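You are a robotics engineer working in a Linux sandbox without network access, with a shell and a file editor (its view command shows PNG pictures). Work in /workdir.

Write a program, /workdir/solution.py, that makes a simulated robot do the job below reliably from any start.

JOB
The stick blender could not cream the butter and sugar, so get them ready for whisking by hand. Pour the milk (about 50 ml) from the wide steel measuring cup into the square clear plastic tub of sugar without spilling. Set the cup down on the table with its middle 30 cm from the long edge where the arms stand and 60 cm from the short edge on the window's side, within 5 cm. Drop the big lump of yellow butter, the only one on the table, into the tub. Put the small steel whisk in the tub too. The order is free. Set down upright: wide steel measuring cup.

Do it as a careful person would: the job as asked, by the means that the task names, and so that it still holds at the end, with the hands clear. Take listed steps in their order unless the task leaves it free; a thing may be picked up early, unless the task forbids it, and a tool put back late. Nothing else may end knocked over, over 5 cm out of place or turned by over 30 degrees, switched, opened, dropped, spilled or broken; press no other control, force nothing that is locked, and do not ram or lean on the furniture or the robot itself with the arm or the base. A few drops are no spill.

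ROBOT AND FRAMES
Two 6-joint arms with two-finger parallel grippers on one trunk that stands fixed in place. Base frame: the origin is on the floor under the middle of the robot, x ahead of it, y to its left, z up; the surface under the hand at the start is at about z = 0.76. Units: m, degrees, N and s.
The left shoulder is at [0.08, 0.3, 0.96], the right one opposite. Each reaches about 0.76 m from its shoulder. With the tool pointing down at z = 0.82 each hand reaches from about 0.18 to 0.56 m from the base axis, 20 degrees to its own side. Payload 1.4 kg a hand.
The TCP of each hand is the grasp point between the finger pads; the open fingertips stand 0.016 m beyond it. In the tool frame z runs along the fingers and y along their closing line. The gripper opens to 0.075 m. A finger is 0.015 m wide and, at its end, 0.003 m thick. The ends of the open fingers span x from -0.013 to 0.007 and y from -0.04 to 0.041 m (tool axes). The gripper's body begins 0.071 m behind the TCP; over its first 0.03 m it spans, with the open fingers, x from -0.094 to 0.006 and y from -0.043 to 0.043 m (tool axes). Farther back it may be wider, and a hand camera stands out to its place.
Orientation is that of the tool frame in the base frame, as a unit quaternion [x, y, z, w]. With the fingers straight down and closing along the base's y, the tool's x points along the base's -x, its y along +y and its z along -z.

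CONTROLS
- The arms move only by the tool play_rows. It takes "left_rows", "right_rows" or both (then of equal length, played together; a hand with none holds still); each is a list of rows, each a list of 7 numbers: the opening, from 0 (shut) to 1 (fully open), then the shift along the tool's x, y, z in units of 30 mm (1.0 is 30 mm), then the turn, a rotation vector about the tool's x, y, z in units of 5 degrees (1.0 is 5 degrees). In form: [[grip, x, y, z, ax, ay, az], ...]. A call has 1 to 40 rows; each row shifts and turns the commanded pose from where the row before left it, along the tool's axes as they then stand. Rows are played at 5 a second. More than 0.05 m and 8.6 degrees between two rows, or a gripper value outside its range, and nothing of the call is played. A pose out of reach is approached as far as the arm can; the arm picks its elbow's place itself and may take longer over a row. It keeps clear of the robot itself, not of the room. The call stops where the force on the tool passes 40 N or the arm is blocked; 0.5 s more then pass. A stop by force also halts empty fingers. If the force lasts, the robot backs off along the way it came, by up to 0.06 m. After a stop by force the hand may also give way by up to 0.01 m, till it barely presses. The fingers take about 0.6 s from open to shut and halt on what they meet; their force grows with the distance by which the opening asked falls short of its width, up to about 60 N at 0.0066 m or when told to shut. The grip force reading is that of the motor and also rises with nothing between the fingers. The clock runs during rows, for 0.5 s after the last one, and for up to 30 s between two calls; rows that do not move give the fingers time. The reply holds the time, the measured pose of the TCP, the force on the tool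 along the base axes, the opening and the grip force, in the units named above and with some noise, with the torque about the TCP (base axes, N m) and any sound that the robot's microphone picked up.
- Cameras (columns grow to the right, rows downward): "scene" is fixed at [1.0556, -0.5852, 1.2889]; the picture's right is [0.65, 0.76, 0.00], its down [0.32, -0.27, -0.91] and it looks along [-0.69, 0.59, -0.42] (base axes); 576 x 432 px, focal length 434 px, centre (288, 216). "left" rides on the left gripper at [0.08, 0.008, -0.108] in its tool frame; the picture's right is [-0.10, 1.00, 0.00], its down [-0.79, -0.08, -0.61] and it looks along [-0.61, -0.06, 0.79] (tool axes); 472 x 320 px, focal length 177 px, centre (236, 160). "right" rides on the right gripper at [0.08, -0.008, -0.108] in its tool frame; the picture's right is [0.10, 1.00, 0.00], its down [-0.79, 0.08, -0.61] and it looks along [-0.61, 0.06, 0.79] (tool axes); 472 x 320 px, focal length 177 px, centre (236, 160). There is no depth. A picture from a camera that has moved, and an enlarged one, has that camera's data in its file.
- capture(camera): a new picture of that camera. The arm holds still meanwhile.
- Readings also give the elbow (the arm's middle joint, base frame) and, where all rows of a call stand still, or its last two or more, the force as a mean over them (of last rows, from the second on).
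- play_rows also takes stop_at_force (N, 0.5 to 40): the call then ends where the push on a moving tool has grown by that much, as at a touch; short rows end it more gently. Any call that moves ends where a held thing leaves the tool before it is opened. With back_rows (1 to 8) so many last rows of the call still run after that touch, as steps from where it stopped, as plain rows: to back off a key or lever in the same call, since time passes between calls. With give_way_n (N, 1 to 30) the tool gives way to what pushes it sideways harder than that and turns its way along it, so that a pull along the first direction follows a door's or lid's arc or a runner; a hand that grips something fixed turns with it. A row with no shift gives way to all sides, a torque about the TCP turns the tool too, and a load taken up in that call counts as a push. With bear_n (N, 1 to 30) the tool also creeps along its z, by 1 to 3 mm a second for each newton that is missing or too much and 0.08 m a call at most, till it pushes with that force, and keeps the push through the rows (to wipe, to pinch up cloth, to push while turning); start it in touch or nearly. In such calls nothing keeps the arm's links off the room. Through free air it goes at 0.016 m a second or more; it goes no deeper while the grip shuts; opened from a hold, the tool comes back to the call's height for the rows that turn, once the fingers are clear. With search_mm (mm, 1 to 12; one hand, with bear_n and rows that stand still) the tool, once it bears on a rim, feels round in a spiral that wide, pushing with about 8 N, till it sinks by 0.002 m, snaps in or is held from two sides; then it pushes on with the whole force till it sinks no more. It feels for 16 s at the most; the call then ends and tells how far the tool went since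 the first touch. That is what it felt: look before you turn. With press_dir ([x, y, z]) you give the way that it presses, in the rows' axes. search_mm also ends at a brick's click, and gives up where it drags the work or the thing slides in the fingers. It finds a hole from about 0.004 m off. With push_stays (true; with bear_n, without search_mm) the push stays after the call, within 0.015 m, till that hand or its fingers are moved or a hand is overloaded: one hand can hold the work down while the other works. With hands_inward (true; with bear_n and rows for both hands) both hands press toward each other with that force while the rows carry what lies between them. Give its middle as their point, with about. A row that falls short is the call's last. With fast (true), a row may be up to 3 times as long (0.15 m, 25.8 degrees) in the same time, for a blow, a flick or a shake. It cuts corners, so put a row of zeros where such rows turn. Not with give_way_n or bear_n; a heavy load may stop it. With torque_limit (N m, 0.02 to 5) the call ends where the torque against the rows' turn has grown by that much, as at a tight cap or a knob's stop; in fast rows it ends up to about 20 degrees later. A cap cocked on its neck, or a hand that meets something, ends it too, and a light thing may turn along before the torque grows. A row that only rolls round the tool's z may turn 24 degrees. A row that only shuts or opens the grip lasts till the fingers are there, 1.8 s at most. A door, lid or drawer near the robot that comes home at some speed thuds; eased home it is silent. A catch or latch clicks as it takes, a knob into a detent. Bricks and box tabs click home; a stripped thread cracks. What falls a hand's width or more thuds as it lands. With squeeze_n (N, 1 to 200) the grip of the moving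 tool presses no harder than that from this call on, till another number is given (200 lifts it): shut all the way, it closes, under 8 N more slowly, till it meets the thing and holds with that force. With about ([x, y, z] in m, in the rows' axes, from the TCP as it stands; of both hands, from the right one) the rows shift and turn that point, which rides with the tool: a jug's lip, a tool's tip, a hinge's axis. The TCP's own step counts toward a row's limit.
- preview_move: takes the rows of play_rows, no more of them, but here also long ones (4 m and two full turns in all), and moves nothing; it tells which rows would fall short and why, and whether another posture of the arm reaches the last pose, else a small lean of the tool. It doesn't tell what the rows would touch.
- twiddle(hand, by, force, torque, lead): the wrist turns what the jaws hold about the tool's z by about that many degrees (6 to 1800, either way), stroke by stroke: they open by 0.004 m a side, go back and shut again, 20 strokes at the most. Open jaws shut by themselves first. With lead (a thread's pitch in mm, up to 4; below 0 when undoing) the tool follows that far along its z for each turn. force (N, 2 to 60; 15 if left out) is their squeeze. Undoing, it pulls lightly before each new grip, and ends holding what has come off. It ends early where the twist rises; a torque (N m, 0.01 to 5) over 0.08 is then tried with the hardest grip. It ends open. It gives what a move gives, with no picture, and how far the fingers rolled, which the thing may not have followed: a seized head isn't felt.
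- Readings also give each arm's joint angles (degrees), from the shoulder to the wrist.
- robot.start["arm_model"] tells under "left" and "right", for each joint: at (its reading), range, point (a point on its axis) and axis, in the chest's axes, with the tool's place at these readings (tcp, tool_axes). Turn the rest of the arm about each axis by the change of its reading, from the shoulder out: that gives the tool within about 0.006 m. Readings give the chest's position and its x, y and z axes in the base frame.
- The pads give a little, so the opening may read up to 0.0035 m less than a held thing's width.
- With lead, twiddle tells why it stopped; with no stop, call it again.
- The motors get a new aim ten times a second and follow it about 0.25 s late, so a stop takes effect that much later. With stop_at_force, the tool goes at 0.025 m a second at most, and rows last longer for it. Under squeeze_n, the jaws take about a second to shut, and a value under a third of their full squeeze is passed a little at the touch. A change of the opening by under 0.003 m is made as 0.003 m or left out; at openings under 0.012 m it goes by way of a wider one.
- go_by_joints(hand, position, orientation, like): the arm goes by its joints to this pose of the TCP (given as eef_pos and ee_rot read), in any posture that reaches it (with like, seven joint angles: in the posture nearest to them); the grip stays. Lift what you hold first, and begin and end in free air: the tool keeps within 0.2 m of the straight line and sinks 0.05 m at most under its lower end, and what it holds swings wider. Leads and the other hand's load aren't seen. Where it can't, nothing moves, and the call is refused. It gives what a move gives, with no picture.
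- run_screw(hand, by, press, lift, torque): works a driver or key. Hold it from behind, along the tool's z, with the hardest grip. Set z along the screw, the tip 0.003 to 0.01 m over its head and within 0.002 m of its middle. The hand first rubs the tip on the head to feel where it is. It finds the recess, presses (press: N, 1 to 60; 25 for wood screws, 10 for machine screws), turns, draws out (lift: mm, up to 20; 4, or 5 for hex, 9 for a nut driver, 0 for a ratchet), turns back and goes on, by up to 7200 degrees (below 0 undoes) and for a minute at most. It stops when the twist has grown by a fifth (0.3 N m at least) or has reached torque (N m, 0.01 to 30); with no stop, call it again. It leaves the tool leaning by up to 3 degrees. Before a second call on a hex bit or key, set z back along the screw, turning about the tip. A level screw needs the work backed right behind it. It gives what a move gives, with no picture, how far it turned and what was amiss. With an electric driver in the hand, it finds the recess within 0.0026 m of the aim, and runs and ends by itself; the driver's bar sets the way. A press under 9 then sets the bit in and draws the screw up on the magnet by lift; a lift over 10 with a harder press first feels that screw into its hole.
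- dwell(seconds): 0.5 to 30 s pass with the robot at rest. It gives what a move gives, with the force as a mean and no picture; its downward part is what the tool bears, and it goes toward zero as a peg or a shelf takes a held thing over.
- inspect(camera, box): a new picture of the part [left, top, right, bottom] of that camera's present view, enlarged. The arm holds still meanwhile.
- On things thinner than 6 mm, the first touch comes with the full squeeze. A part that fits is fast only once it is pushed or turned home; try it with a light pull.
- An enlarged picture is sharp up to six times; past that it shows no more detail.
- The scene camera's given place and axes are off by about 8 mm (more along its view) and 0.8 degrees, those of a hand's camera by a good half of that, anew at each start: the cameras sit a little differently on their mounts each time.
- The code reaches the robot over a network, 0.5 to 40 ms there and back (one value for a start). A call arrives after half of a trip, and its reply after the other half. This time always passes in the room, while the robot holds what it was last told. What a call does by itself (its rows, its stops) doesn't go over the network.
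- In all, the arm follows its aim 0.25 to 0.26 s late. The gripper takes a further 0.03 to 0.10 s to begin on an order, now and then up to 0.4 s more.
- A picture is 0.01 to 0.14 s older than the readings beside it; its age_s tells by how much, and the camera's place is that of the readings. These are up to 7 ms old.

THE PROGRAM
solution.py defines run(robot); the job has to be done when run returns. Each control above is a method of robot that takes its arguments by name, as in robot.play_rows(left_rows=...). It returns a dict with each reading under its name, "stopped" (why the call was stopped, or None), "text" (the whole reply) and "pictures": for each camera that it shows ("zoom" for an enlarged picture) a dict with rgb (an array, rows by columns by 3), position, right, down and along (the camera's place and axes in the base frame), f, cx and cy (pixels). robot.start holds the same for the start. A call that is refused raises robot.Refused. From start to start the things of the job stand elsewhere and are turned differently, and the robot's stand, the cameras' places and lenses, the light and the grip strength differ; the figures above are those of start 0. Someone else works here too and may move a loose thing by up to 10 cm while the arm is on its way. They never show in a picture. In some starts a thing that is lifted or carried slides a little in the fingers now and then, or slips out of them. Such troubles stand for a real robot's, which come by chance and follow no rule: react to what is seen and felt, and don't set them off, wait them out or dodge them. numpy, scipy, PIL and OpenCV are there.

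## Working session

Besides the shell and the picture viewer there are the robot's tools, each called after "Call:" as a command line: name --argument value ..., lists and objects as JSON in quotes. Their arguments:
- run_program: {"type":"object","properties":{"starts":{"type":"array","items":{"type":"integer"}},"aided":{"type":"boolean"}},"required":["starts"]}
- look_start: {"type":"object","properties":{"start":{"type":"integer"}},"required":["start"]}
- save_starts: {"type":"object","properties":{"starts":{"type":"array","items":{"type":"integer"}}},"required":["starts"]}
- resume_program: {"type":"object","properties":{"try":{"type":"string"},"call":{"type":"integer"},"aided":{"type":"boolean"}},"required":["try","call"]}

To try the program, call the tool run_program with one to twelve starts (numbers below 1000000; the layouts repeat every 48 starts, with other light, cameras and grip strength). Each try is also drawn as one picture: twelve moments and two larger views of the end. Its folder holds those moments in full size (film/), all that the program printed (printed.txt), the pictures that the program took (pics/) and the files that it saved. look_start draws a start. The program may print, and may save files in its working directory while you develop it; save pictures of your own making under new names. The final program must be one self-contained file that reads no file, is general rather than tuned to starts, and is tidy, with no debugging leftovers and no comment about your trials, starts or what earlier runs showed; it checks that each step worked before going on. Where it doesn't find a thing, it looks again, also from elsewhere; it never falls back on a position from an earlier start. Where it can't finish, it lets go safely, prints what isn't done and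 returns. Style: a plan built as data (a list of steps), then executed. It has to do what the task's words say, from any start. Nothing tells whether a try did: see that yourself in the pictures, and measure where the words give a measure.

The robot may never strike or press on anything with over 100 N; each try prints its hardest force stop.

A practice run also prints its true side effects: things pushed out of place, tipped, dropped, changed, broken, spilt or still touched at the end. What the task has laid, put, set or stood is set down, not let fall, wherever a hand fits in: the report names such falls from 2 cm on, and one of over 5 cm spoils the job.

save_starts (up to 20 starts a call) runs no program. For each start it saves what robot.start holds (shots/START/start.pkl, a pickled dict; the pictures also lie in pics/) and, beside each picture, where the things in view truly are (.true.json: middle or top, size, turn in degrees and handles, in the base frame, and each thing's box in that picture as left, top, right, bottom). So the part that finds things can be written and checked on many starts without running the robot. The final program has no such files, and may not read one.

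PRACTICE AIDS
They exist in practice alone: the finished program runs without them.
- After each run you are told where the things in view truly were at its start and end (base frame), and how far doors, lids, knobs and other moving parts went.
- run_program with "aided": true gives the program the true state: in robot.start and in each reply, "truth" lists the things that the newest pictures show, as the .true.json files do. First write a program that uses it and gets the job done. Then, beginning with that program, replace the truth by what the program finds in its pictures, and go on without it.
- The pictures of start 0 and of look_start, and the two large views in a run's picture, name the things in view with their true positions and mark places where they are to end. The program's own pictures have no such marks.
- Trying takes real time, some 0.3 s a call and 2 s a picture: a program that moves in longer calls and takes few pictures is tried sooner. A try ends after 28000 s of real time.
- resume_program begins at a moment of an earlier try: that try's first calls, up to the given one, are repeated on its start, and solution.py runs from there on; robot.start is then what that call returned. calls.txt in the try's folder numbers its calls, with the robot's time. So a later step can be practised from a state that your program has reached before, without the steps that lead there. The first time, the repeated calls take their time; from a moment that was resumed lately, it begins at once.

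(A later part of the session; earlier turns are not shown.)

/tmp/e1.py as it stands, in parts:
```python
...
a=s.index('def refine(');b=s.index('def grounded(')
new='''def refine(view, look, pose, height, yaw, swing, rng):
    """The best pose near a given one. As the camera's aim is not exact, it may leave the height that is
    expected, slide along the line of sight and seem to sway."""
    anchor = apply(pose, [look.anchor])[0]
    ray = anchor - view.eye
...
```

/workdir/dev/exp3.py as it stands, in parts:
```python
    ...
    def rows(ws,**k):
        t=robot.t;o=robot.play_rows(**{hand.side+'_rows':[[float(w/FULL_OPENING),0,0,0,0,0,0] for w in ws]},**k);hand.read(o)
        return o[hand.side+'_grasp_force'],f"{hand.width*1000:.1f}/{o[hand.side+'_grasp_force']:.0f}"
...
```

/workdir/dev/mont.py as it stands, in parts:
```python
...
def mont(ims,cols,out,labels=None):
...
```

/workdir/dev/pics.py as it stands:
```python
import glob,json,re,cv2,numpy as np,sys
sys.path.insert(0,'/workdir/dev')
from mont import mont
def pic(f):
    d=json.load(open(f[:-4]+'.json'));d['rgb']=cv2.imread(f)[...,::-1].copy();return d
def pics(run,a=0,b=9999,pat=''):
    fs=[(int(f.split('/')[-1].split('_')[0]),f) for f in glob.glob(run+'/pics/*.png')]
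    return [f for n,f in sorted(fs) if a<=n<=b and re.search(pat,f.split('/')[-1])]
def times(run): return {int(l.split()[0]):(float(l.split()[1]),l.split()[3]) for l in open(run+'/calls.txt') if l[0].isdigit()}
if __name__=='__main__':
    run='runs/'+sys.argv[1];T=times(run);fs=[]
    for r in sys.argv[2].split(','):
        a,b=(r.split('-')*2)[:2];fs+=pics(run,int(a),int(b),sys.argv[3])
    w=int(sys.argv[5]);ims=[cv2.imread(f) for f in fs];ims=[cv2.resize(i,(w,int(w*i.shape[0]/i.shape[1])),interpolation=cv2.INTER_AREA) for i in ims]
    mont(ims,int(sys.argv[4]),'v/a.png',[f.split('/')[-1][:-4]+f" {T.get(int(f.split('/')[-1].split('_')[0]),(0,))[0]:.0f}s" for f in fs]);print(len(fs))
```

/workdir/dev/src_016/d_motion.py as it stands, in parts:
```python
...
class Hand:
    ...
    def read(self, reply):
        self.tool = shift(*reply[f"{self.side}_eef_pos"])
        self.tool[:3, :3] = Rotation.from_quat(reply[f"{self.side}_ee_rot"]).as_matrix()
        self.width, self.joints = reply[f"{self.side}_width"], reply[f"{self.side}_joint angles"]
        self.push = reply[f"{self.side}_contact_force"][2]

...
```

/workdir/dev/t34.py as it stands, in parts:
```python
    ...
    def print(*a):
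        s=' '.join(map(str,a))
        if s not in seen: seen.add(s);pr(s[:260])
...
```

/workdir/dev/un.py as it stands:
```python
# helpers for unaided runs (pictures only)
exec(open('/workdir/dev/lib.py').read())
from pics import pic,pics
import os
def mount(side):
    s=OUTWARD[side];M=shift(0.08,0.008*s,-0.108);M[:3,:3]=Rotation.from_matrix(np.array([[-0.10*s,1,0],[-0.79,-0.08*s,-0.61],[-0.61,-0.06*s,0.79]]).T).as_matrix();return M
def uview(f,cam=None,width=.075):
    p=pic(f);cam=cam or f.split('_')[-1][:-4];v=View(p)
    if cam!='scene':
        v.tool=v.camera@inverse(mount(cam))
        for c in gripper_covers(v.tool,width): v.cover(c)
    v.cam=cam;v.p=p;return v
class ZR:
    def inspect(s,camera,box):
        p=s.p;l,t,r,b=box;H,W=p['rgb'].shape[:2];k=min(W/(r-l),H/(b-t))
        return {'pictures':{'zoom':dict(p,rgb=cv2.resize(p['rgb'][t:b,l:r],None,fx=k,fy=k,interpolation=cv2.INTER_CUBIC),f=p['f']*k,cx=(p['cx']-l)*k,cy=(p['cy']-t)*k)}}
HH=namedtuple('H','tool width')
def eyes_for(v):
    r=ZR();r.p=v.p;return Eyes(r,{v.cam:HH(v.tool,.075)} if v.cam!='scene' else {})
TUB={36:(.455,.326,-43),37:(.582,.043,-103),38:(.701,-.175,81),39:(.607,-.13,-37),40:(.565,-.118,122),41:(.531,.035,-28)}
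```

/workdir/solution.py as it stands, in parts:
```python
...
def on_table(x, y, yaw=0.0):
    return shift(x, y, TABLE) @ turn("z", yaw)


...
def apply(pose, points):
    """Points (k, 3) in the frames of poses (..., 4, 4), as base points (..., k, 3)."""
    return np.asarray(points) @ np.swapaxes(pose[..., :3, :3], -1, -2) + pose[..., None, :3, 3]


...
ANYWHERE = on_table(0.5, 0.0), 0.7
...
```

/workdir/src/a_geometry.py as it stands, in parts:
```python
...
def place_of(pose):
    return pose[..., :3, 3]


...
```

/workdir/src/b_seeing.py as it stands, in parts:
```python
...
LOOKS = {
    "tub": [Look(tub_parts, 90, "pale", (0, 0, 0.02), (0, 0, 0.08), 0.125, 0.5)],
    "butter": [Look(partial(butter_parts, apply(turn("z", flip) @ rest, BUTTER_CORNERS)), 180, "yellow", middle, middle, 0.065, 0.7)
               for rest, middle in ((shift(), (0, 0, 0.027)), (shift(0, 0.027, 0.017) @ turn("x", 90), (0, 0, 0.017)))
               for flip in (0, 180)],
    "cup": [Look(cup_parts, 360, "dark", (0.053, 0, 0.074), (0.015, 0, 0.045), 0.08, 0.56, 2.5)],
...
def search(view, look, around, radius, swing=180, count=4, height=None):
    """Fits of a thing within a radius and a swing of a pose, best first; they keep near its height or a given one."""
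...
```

Call:
run_program --starts '[65,76,78,79,80,81]'

```text
start 65: the program ran to its end; ended at 286 s after 208 calls; force stops 0; side effects: none; picture: runs/020_start65/film.png
truly, at the start (base frame, m): butter piece middle [0.429, 0.08, 0.789], turned -132.0 degrees; clear plastic tub middle [0.581, -0.053, 0.831], turned 112.0 degrees; wide steel measuring cup middle [0.502, 0.2, 0.808], turned 78.0 degrees; small steel whisk middle [0.382, -0.277, 0.783], turned 82.0 degrees; sponge middle [0.4, -0.45, 0.776]; large glass mixing bowl middle [0.704, -0.467, 0.813], turned -90.0 degrees; kitchen scale middle [0.695, 0.47, 0.769], turned -90.0 degrees; steel serving spoon middle [0.752, -0.46, 0.833], turned -173.0 degrees; salt mill plunger middle [0.768, -0.049, 0.878], slid to -0.0 (shut 0.0, open 0.016)
truly, at the end (base frame, m): butter piece middle [0.586, -0.031, 0.795], turned -125.0 degrees; clear plastic tub middle [0.581, -0.053, 0.831], turned 111.0 degrees; wide steel measuring cup middle [0.573, 0.19, 0.808], turned -53.0 degrees; baking table top [0.77, 0.14, 0.76], turned -90.0 degrees; small steel whisk middle [0.583, -0.034, 0.863], turned -111.0 degrees; sponge middle [0.4, -0.45, 0.776]; kitchen scale tare button middle [0.609, 0.415, 0.779], slid to -0.0 (shut 0.0, open 0.002)
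truly, parts that move: salt mill plunger slides from 0 (shut) to 16 (open) mm: -0 at the start, -0 to -0 on the way, -0 at the end; kitchen scale tare button slides from 0 (shut) to 2 (open) mm: -0 at the start, -0 to -0 on the way, -0 at the end; dial turns from 0 (shut) to 355 (open) degrees: 0 at the start, 0 to 0 on the way, 0 at the end
All done.

start 76: the program ran to its end; ended at 357 s after 274 calls; force stops 0; side effects: none; picture: runs/020_start76/film.png
truly, at the start (base frame, m): butter piece middle [0.396, -0.257, 0.789], turned 71.0 degrees; clear plastic tub middle [0.523, -0.133, 0.831], turned -105.0 degrees; wide steel measuring cup middle [0.445, 0.06, 0.808], turned 11.0 degrees; baking table top [0.77, 0.04, 0.76], turned -90.0 degrees; small steel whisk middle [0.582, -0.329, 0.783], turned -52.0 degrees; kitchen scale tare button middle [0.609, 0.315, 0.779], slid to -0.0 (shut 0.0, open 0.002); sponge middle [0.4, -0.55, 0.776]; kitchen scale middle [0.695, 0.37, 0.769], turned -90.0 degrees; dial middle [0.61, 0.6, 0.808], turned to 0.0 degrees (shut 0.0, open 355.0); kitchen timer middle [0.61, 0.6, 0.777], turned -90.0 degrees; salt mill plunger middle [0.768, -0.149, 0.878], slid to -0.0 (shut 0.0, open 0.016); steel salt mill middle [0.768, -0.149, 0.812], turned -90.0 degrees; large glass mixing bowl middle [0.704, -0.567, 0.813], turned -90.0 degrees; steel serving spoon middle [0.752, -0.56, 0.833], turned -173.0 degrees; strawberry middle [0.826, -0.24, 0.781], turned 8.0 degrees; silicone spatula middle [0.74, 0.6, 0.766], turned -90.0 degrees
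truly, at the end (base frame, m): butter piece middle [0.541, -0.147, 0.797], turned 117.0 degrees; clear plastic tub middle [0.523, -0.133, 0.831], turned -105.0 degrees; wide steel measuring cup middle [0.565, 0.087, 0.808], turned -62.0 degrees; baking table top [0.77, 0.04, 0.76], turned -90.0 degrees; small steel whisk middle [0.49, -0.138, 0.874], turned 38.0 degrees; sponge middle [0.4, -0.55, 0.776]; kitchen scale tare button middle [0.609, 0.315, 0.779], slid to -0.0 (shut 0.0, open 0.002); dial middle [0.61, 0.6, 0.808], turned to 0.0 degrees (shut 0.0, open 355.0)
truly, parts that move: kitchen scale tare button slides from 0 (shut) to 2 (open) mm: -0 at the start, -0 to -0 on the way, -0 at the end; dial turns from 0 (shut) to 355 (open) degrees: 0 at the start, 0 to 0 on the way, 0 at the end; salt mill plunger slides from 0 (shut) to 16 (open) mm: -0 at the start, -0 to -0 on the way, -0 at the end
All done.

start 78: the program ran to its end; ended at 247 s after 184 calls; force stops 0; side effects: none; picture: runs/020_start78/film.png
truly, at the start (base frame, m): butter piece middle [0.569, -0.203, 0.789], turned 8.0 degrees; clear plastic tub middle [0.611, -0.086, 0.831], turned 100.0 degrees; wide steel measuring cup middle [0.428, 0.116, 0.808], turned 46.0 degrees; small steel whisk middle [0.424, -0.3, 0.783], turned -173.0 degrees; sponge middle [0.45, -0.55, 0.776]; kitchen scale tare button middle [0.659, 0.315, 0.779], slid to -0.0 (shut 0.0, open 0.002); kitchen scale middle [0.745, 0.37, 0.769], turned -90.0 degrees; dial middle [0.66, 0.6, 0.808], turned to 0.0 degrees (shut 0.0, open 355.0); kitchen timer middle [0.66, 0.6, 0.777], turned -90.0 degrees; salt mill plunger middle [0.818, -0.149, 0.878], slid to -0.0 (shut 0.0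, open 0.016)
truly, at the end (base frame, m): butter piece middle [0.595, -0.07, 0.794], turned 109.0 degrees; clear plastic tub middle [0.611, -0.086, 0.831], turned 100.0 degrees; wide steel measuring cup middle [0.623, 0.073, 0.808], turned -73.0 degrees; baking table top [0.82, 0.04, 0.76], turned -90.0 degrees; small steel whisk middle [0.633, -0.064, 0.864], turned -96.0 degrees; sponge middle [0.45, -0.55, 0.776]
truly, parts that move: kitchen scale tare button slides from 0 (shut) to 2 (open) mm: -0 at the start, -0 to -0 on the way, -0 at the end; dial turns from 0 (shut) to 355 (open) degrees: 0 at the start, 0 to 0 on the way, 0 at the end; salt mill plunger slides from 0 (shut) to 16 (open) mm: -0 at the start, -0 to -0 on the way, -0 at the end
All done.

start 79: the program ran to its end; ended at 272 s after 199 calls; force stops 0; side effects: none; picture: runs/020_start79/film.png
truly, at the start (base frame, m): butter piece middle [0.441, 0.032, 0.789], turned -2.0 degrees; clear plastic tub middle [0.62, -0.125, 0.831], turned 93.0 degrees; wide steel measuring cup middle [0.482, 0.122, 0.808], turned 84.0 degrees; baking table top [0.77, 0.14, 0.76], turned -90.0 degrees; small steel whisk middle [0.407, -0.114, 0.783], turned -26.0 degrees; sponge middle [0.4, -0.45, 0.776]; large glass mixing bowl middle [0.704, -0.467, 0.813], turned -90.0 degrees; kitchen scale middle [0.695, 0.47, 0.769], turned -90.0 degrees; steel serving spoon middle [0.752, -0.46, 0.833], turned -173.0 degrees; salt mill plunger middle [0.768, -0.049, 0.878], slid to -0.0 (shut 0.0, open 0.016)
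truly, at the end (base frame, m): butter piece middle [0.601, -0.11, 0.795], turned -42.0 degrees; clear plastic tub middle [0.62, -0.125, 0.831], turned 92.0 degrees; wide steel measuring cup middle [0.55, 0.192, 0.808], turned -53.0 degrees; baking table top [0.77, 0.14, 0.76], turned -90.0 degrees; small steel whisk middle [0.589, -0.112, 0.861], turned -47.0 degrees; sponge middle [0.4, -0.45, 0.776]; kitchen scale tare button middle [0.609, 0.415, 0.779], slid to -0.0 (shut 0.0, open 0.002)
truly, parts that move: salt mill plunger slides from 0 (shut) to 16 (open) mm: -0 at the start, -0 to -0 on the way, -0 at the end; kitchen scale tare button slides from 0 (shut) to 2 (open) mm: -0 at the start, -0 to -0 on the way, -0 at the end; dial turns from 0 (shut) to 355 (open) degrees: 0 at the start, 0 to 0 on the way, 0 at the end
All done.

start 80: the program ran to its end; ended at 271 s after 196 calls; force stops 0; side effects: none; picture: runs/020_start80/film.png
truly, at the start (base frame, m): butter piece middle [0.329, 0.014, 0.789], turned -24.0 degrees; clear plastic tub middle [0.55, -0.11, 0.831], turned -67.0 degrees; wide steel measuring cup middle [0.471, 0.199, 0.808], turned 148.0 degrees; baking table top [0.77, 0.14, 0.76], turned -90.0 degrees; small steel whisk middle [0.468, -0.302, 0.783], turned 36.0 degrees; sponge middle [0.4, -0.45, 0.776]; kitchen scale tare button middle [0.609, 0.415, 0.779], slid to -0.0 (shut 0.0, open 0.002); large glass mixing bowl middle [0.704, -0.467, 0.813], turned -90.0 degrees; kitchen scale middle [0.695, 0.47, 0.769], turned -90.0 degrees; steel serving spoon middle [0.752, -0.46, 0.833], turned -173.0 degrees; salt mill plunger middle [0.768, -0.049, 0.878], slid to -0.0 (shut 0.0, open 0.016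)
truly, at the end (base frame, m): butter piece middle [0.527, -0.116, 0.794], turned 17.0 degrees; clear plastic tub middle [0.55, -0.11, 0.831], turned -67.0 degrees; wide steel measuring cup middle [0.577, 0.192, 0.808], turned -50.0 degrees; baking table top [0.77, 0.14, 0.76], turned -90.0 degrees; small steel whisk middle [0.548, -0.092, 0.871], turned -41.0 degrees; sponge middle [0.4, -0.45, 0.776]; kitchen scale tare button middle [0.609, 0.415, 0.779], slid to -0.0 (shut 0.0, open 0.002)
truly, parts that move: kitchen scale tare button slides from 0 (shut) to 2 (open) mm: -0 at the start, -0 to -0 on the way, -0 at the end; salt mill plunger slides from 0 (shut) to 16 (open) mm: -0 at the start, -0 to -0 on the way, -0 at the end; dial turns from 0 (shut) to 355 (open) degrees: 0 at the start, 0 to 0 on the way, 0 at the end
All done.

start 81: the program ran to its end; ended at 434 s after 356 calls; force stops 0; side effects: none; picture: runs/020_start81/film.png
truly, at the start (base frame, m): butter piece middle [0.299, -0.171, 0.789], turned -14.0 degrees; clear plastic tub middle [0.467, -0.091, 0.831], turned 159.0 degrees; wide steel measuring cup middle [0.427, 0.155, 0.808], turned 92.0 degrees; baking table top [0.77, 0.04, 0.76], turned -90.0 degrees; small steel whisk middle [0.504, -0.335, 0.783], turned 45.0 degrees; kitchen scale tare button middle [0.609, 0.315, 0.779], slid to -0.0 (shut 0.0, open 0.002); sponge middle [0.4, -0.55, 0.776]; kitchen scale middle [0.695, 0.37, 0.769], turned -90.0 degrees; dial middle [0.61, 0.6, 0.808], turned to 0.0 degrees (shut 0.0, open 355.0); kitchen timer middle [0.61, 0.6, 0.777], turned -90.0 degrees; salt mill plunger middle [0.768, -0.149, 0.878], slid to -0.0 (shut 0.0, open 0.016); steel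 salt mill middle [0.768, -0.149, 0.812], turned -90.0 degrees; large glass mixing bowl middle [0.704, -0.567, 0.813], turned -90.0 degrees; steel serving spoon middle [0.752, -0.56, 0.833], turned -173.0 degrees; strawberry middle [0.826, -0.24, 0.781], turned 8.0 degrees; silicone spatula middle [0.74, 0.6, 0.766], turned -90.0 degrees
truly, at the end (base frame, m): butter piece middle [0.473, -0.072, 0.799], turned -69.0 degrees; clear plastic tub middle [0.467, -0.091, 0.831], turned 159.0 degrees; wide steel measuring cup middle [0.572, 0.097, 0.808], turned -80.0 degrees; baking table top [0.77, 0.04, 0.76], turned -90.0 degrees; small steel whisk middle [0.66, -0.492, 0.782], turned 31.0 degrees; sponge middle [0.4, -0.55, 0.776]; kitchen scale tare button middle [0.609, 0.315, 0.779], slid to -0.0 (shut 0.0, open 0.002); dial middle [0.61, 0.6, 0.808], turned to 0.0 degrees (shut 0.0, open 355.0)
truly, parts that move: kitchen scale tare button slides from 0 (shut) to 2 (open) mm: -0 at the start, -0 to -0 on the way, -0 at the end; dial turns from 0 (shut) to 355 (open) degrees: 0 at the start, 0 to 0 on the way, 0 at the end; salt mill plunger slides from 0 (shut) to 16 (open) mm: -0 at the start, -0 to -0 on the way, -0 at the end
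put the whisk into the tub: the whisk was not found where a hand can take it
put the whisk into the tub: the whisk was not found where a hand can take it
put the whisk into the tub: the whisk was not found where a hand can take it
put the whisk into the tub: the whisk was not found where a hand can take it
Not done: put the whisk into the tub
```

```bash
cd /workdir; cp solution.py dev/solution_020.py; python3 - <<'E'
import cv2,glob,numpy as np
d={65:([.573,.19],[.4,-.45]),76:([.565,.087],[.4,-.55]),78:([.623,.073],[.45,-.55]),79:([.55,.192],[.4,-.45]),80:([.577,.192],[.4,-.45]),81:([.572,.097],[.4,-.55])}
ims=[]
for k,(c,s) in d.items():
    e=np.array(c)-s-[.18,.65];print(k,(e*1000).round(),round(np.linalg.norm(e)*1000))
    f=sorted(glob.glob(f'runs/020_start{k}/film/*'))[-1];im=cv2.imread(f)[:,53:587].copy();cv2.putText(im,str(k),(5,25),0,.8,(0,255,0),2);ims.append(im)
cv2.imwrite('v/a.png',np.vstack([np.hstack(ims[:3]),np.hstack(ims[3:])]))
E
awk '$1>=120{printf "%s:%s%s ", $1,$2,substr($4,1,1)}' runs/020_start81/calls.txt | cut -c1-2000
```

```text
65 [ -7. -10.] 12
76 [-15. -13.] 20
78 [ -7. -27.] 28
79 [-30.  -8.] 31
80 [-3. -8.] 9
81 [-8. -3.] 9
120:152.8d 121:158.5p 122:158.6c 123:158.7c 124:158.7i 125:158.9c 126:158.9i 127:164.4p 128:165.5p 129:166.9p 130:168.6p 131:169.6p 132:170.5p 133:171.4p 134:172.4p 135:173.1p 136:174.3p 137:176.4p 138:181.4p 139:184.4p 140:184.4c 141:185.0i 142:188.8p 143:191.2p 144:191.2c 145:191.5i 146:193.8p 147:195.2p 148:195.2c 149:197.7p 150:200.5p 151:200.5c 152:203.9p 153:203.9c 154:206.4p 155:206.4c 156:206.9i 157:209.6p 158:209.7c 159:210.8i 160:213.7p 161:213.7c 162:216.4p 163:216.4c 164:217.0i 165:219.7p 166:219.8c 167:220.7i 168:220.8i 169:221.0c 170:225.3p 171:225.3c 172:228.0p 173:228.1c 174:228.7i 175:231.4p 176:231.4c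 177:232.3i 178:235.3p 179:235.3c 180:237.8p 181:237.8c 182:238.5i 183:241.2p 184:241.3c 185:242.7i 186:242.9c 187:246.4p 188:246.4c 189:249.6p 190:249.7c 191:252.9p 192:252.9c 193:253.3i 194:256.2p 195:256.3c 196:257.2i 197:260.1p 198:260.2c 199:263.2p 200:263.3c 201:264.0i 202:266.7p 203:266.7c 204:270.0p 205:270.0c 206:271.3i 207:271.5c 208:276.0p 209:276.1c 210:278.8p 211:278.8c 212:279.4i 213:282.2p 214:282.2c 215:283.1i 216:283.3i 217:286.2p 218:286.2c 219:288.7p 220:288.7c 221:289.3i 222:292.0p 223:292.0c 224:293.3i 225:293.5c 226:297.0p 227:297.0c 228:300.2p 229:300.2c 230:303.4p 231:303.5c 232:303.8i 233:306.7p 234:306.8c 235:307.8i 236:307.9i 237:310.8p 238:310.9c 239:313.9p 240:313.9c 241:314.7i 242:317.4p 243:317.5c 244:320.8p 245:320.9c 246:322.3i 247:322.5c 248:327.2p 249:327.3c 250:329.9p 251:330.0c 252:330.6i 253:333.3p 254:333.3c 255:334.1i 256:334.3i 257:337.2p 258:337.3c 259:339.7p 260:339.7c 261:340.4i 262:343.2p 263:343.2c 264:344.6i 265:344.8c 266:348.4p 267:348.4c 268:351.5p 269:351.6c 270:354.8p 271:354.9c 272:355.3i 273:358.2p 274:358.2c 275:359.2i 276:359.4i 277:362.3p 278:362.3c 279:365.5p 280:365.5c 281:366.3i 282:369.1p 283:369.1c 284:372.4p 285:372.4c 286:373.6i 287:373.8c 288:378.4p 289:378.4c 290:381.1p 291:381.1c 292:381.8i 293:384.5p 294:384.5c 295:385.4i 296:385.6i 297:388.5p 298:388.5c 299:391.0p 300:391.0c 301:391.6
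```

View /workdir/v/a.png

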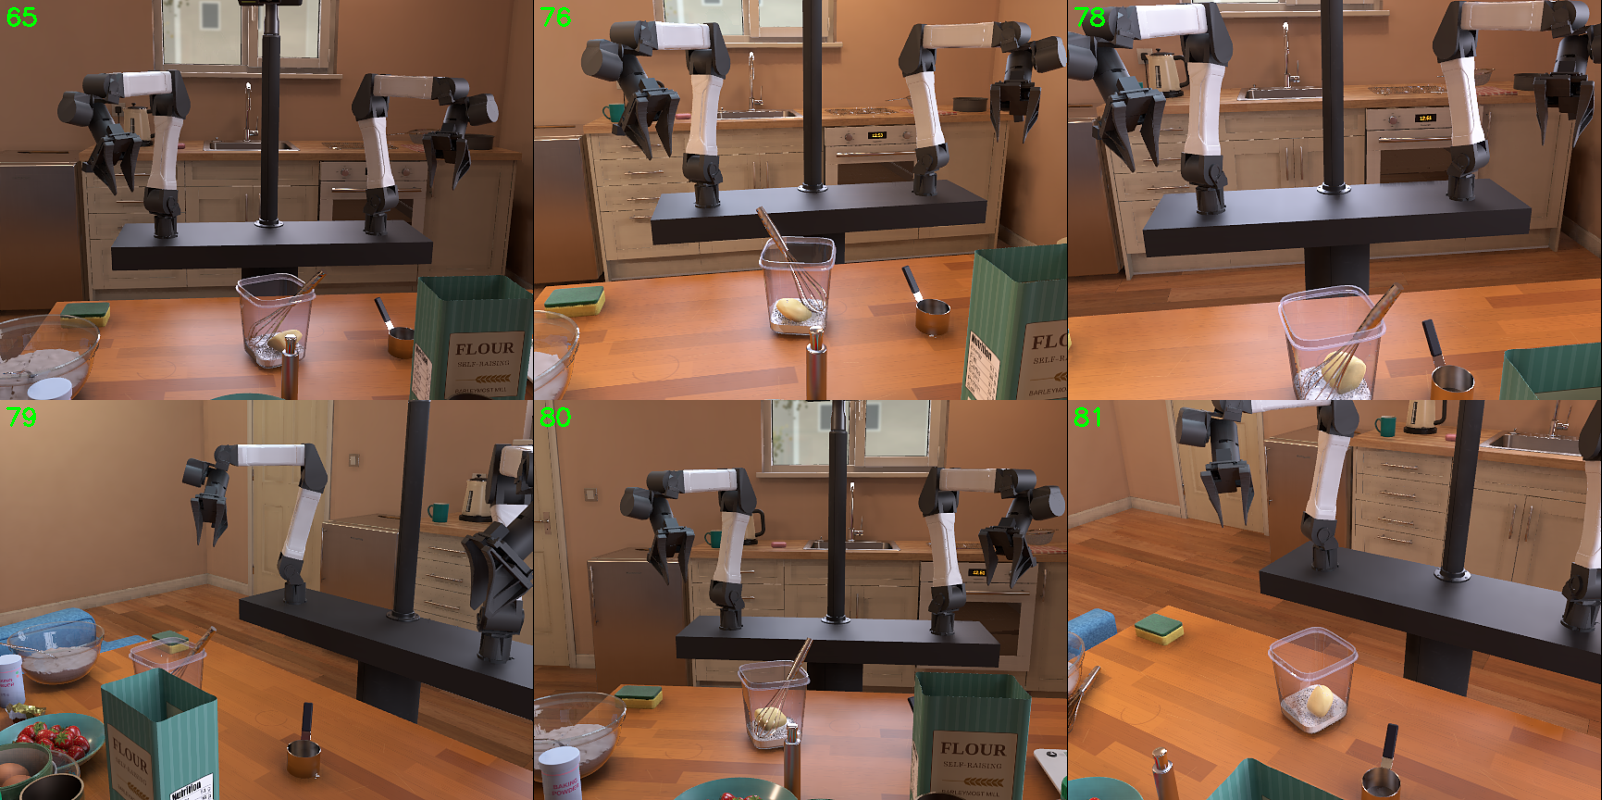

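View /workdir/runs/020_start81/film.png

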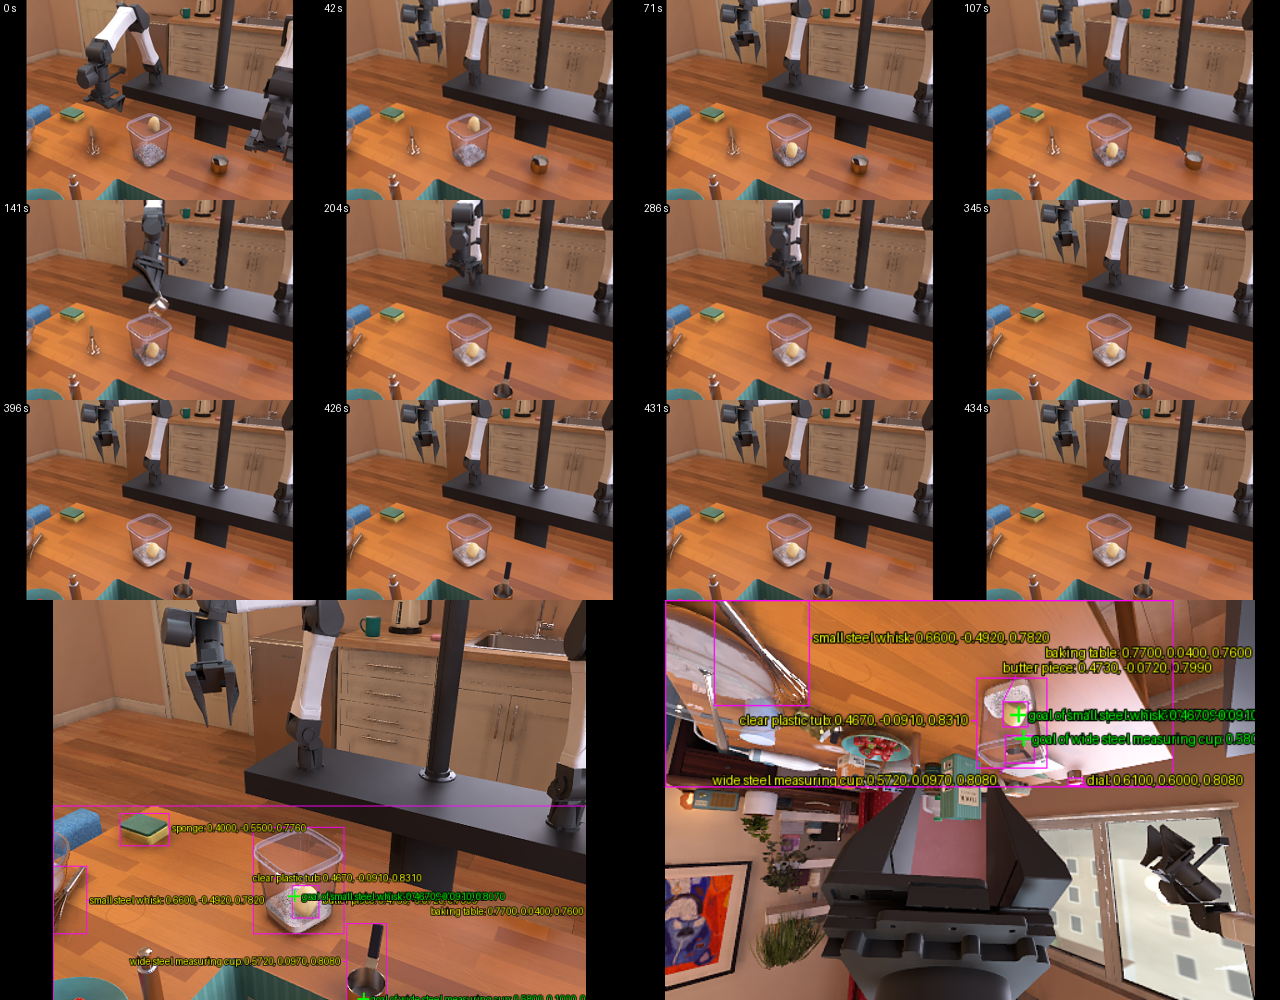

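```bash
cd /workdir; cat > dev/t76.py <<'E'
exec(open('dev/un.py').read())
run='runs/020_start81';ims=[];lab=[]
fs=pics(run,0,999,'right');rows=[]
for f in fs:
    v=uview(f,width=.045);rows.append((f,v))
k=[i for i,(f,v) in enumerate(rows) if v.tool[2,3]<.85 and v.tool[1,3]<-.25 and v.tool[0,3]>.38][0]
for f,v in rows[k-1:k+8]:
    print(f.split('/')[-1],(place_of(v.tool)*1000).round(),v.tool[:3,2].round(2));ims.append(cv2.imread(f));lab.append(f.split('/')[-1])
mont(ims,3,'v/a.png',lab)
E
python3 dev/t76.py
```

```text
168_right.png [ 483. -337.  935.] [ 0.2 -0.1 -1. ]
172_right.png [ 455. -382.  820.] [ 0.2 -0.1 -1. ]
175_right.png [ 399. -388.  874.] [ 0.7  0.2 -0.7]
178_right.png [ 279. -200.  997.] [ 0.1 -0.  -1. ]
180_right.png [ 438. -159. 1071.] [ 0.4  0.1 -0.9]
183_right.png [ 310. -380. 1050.] [ 0.5  0.4 -0.7]
206_right.png [ 278. -201.  999.] [ 0.1  0.  -1. ]
208_right.png [ 438. -159. 1071.] [ 0.4  0.1 -0.9]
211_right.png [ 310. -380. 1050.] [ 0.5  0.4 -0.7]
```

View /workdir/v/a.png

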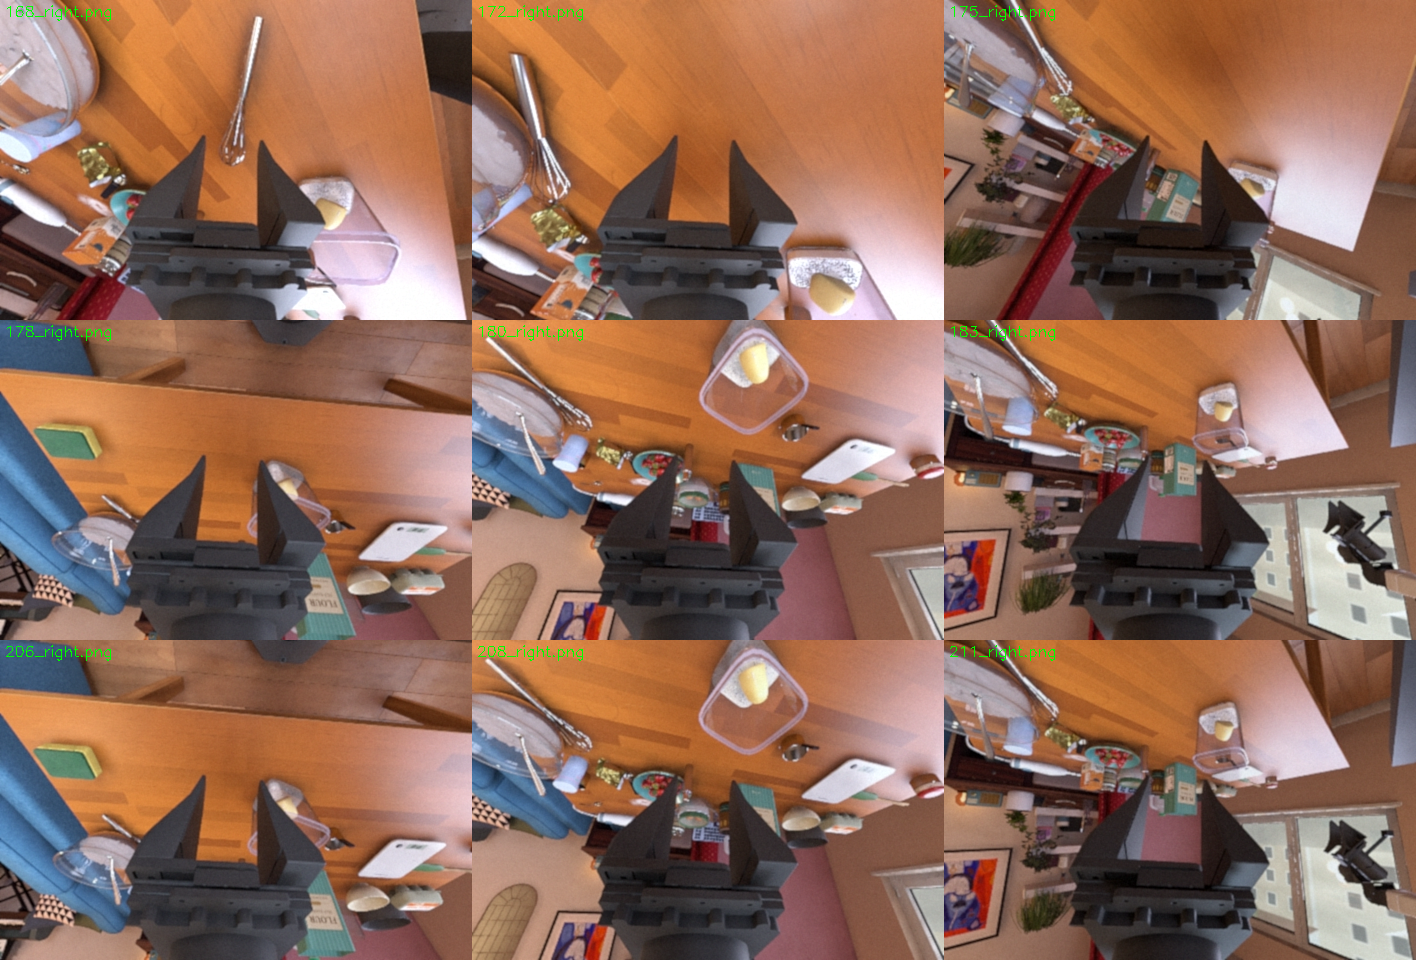

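```bash
cd /workdir; cat > dev/t77.py <<'E'
exec(open('dev/un.py').read())
run='runs/020_start81/pics/'
true=on_table(.66,-.492,31)
for n in (172,175,180,183):
    v=uview(f'{run}{n}_right.png',width=.045);look=LOOKS['whisk'][0]
    print(n,'local',[(round(float(q.score),2),(place_of(q.pose)*1000).round().tolist()) for q in search(v,look,true,.04,20,1)],'wide',[(round(float(q.score),2),(place_of(q.pose)*1000).round().tolist()) for q in search(v,look,*ANYWHERE)[:1]],look.least)
print('handle to bowl centre',np.linalg.norm(apply(true,[(-.07,0,0)])[0,:2]-[.704,-.567]).round(3))
import glob
rows=[]
for r in ('020_start76','020_start79','019_start47','020_start65','020_start80'):
    fs=sorted(glob.glob(f'runs/{r}/film/*'))[2:];ims=[]
    for f in fs:
        im=cv2.resize(cv2.imread(f)[120:,120:520],(190,133),interpolation=cv2.INTER_AREA);cv2.putText(im,r[-2:]+' '+f.split('_')[-1][:-4],(2,12),0,.4,(0,255,0),1);ims.append(im)
    rows.append(np.hstack(ims[:10]))
cv2.imwrite('v/a.png',np.vstack(rows))
E
python3 dev/t77.py; grep -n "def within_reach" -A4 src/b_seeing.py; cmp solution.py runs/020_start80/solution.py && echo same; grep -n "open(\|truth\|pickle\|start [0-9]\|trial\|TODO\|debug" solution.py; grep -n "print(" solution.py; grep -n "^ *#\| # " solution.py | grep -v -- "----" | cut -c1-150
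```

```text
172 local [(0.8, [688.0, -498.0, 752.0])] wide [(0.81, [689.0, -498.0, 752.0])] 0.55
175 local [(0.78, [742.0, -496.0, 758.0])] wide [(0.86, [793.0, -487.0, 748.0])] 0.55
180 local [(0.82, [688.0, -494.0, 750.0])] wide [(0.82, [692.0, -497.0, 746.0])] 0.55
183 local [(0.83, [726.0, -501.0, 755.0])] wide [(0.86, [778.0, -498.0, 729.0])] 0.55
handle to bowl centre 0.111
306:def within_reach(points):
307-    x, y = points[..., 0], np.abs(points[..., 1])
308-    return (x > 0.18) & (y < 0.56) & (np.hypot(x - 0.06, y - 0.3) < 0.76)
309-
310-
same
459:        trials = np.vstack([mean, rng.multivariate_normal(mean, scatter, 160)])
460:        pivots = shift(*(anchor + trials[:, :3] @ axes).T)
461:        upright = turn("z", yaw_of(pose) + trials[:, 3]) @ shift(*-np.array(look.anchor))
462:        poses, swayed = pivots @ upright, pivots @ turn("x", trials[:, 4]) @ turn("y", trials[:, 5]) @ upright
463:        doubt = (((poses[:, 2, 3] - height) / slack) ** 2 + ((trials[:, 4:] / 4) ** 2).sum(-1)
467:        scatter = 0.4 * scatter + 0.6 * np.cov(trials[best].T)
468:        mean = trials[best[:6]].mean(0)
1627:                print(f"{step.what}: {trouble}")
1635:            print(f"{step.what}: {trouble}")
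1647:        print(f"Not done: {step.what}")
1649:        print("All done.")
175:# Each has its origin on the table. The cup's x runs toward its handle, the whisk's
176:# toward its wires and the butter's along its broad faces.
214:# A thing is found by laying its outline and colours over a picture at many poses.
414:# Parts, the period of the turn, a cue that shows at an anchor point, a ball round it all,
415:# the least score that counts, and by how much a sway shows.
638:            # In a flat view a small error of the camera's aim puts the handle at another height.
653:# Poses are rated by their ease: 1 where joints and surroundings leave plenty of room,
654:# 0 where they leave none.
808:# How far a held thing keeps above its pose at the tub while it is brought there: at least, and if the arm can.
810:# Down to this height above its last pose the whisk keeps to the tub's middle.
1092:# Where a hand looks from: x, y to its own side, z, azimuth to its own side, lean.
1095:# In the table's axes.
1097:# By how much the camera of a hand that reaches far out points lower than it reads.
1523:            # It may have been turned in the fingers, so it is to be grasped anew.
```

View /workdir/v/a.png

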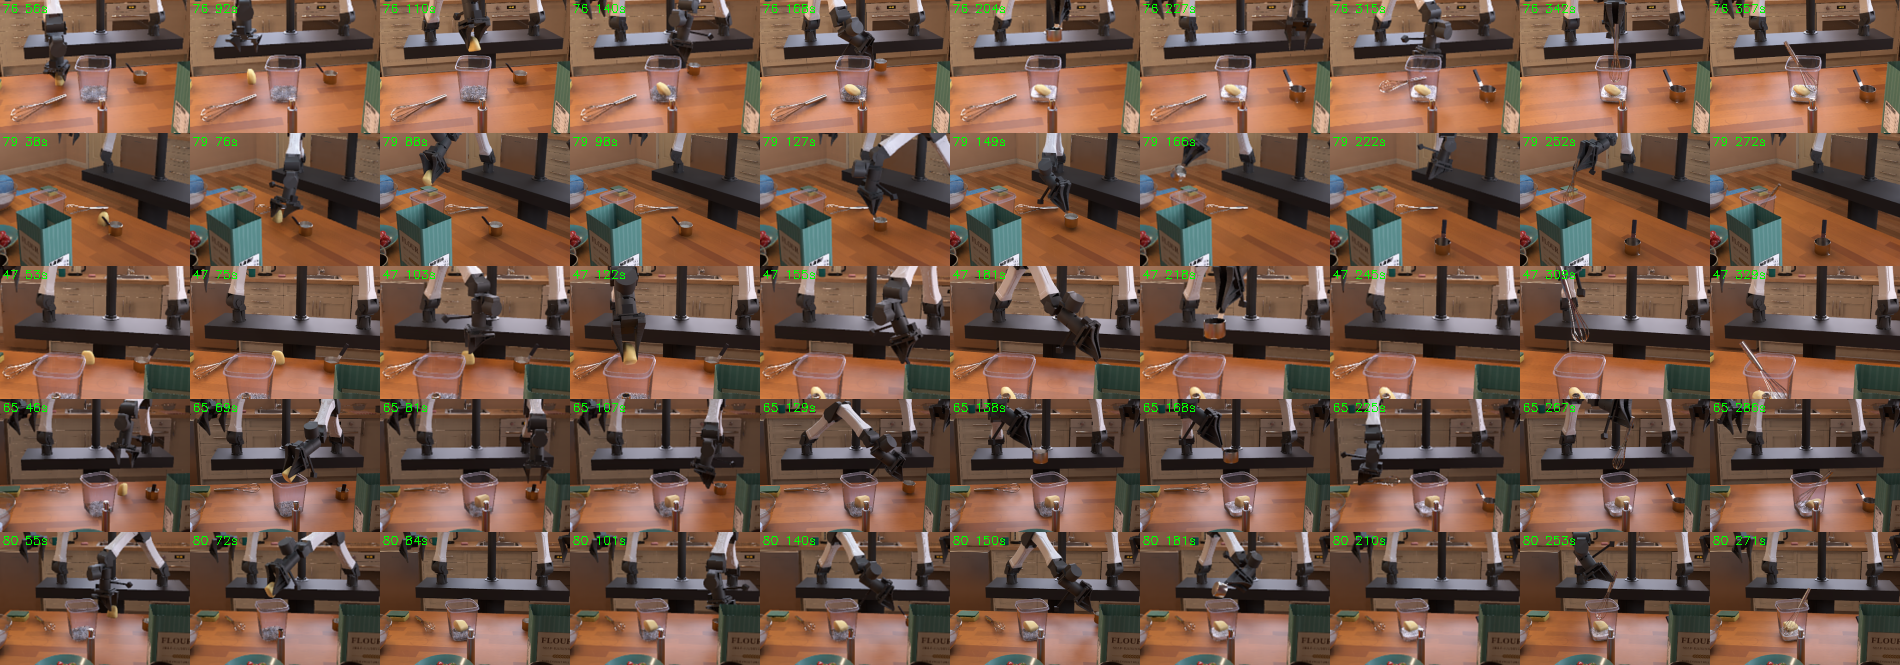

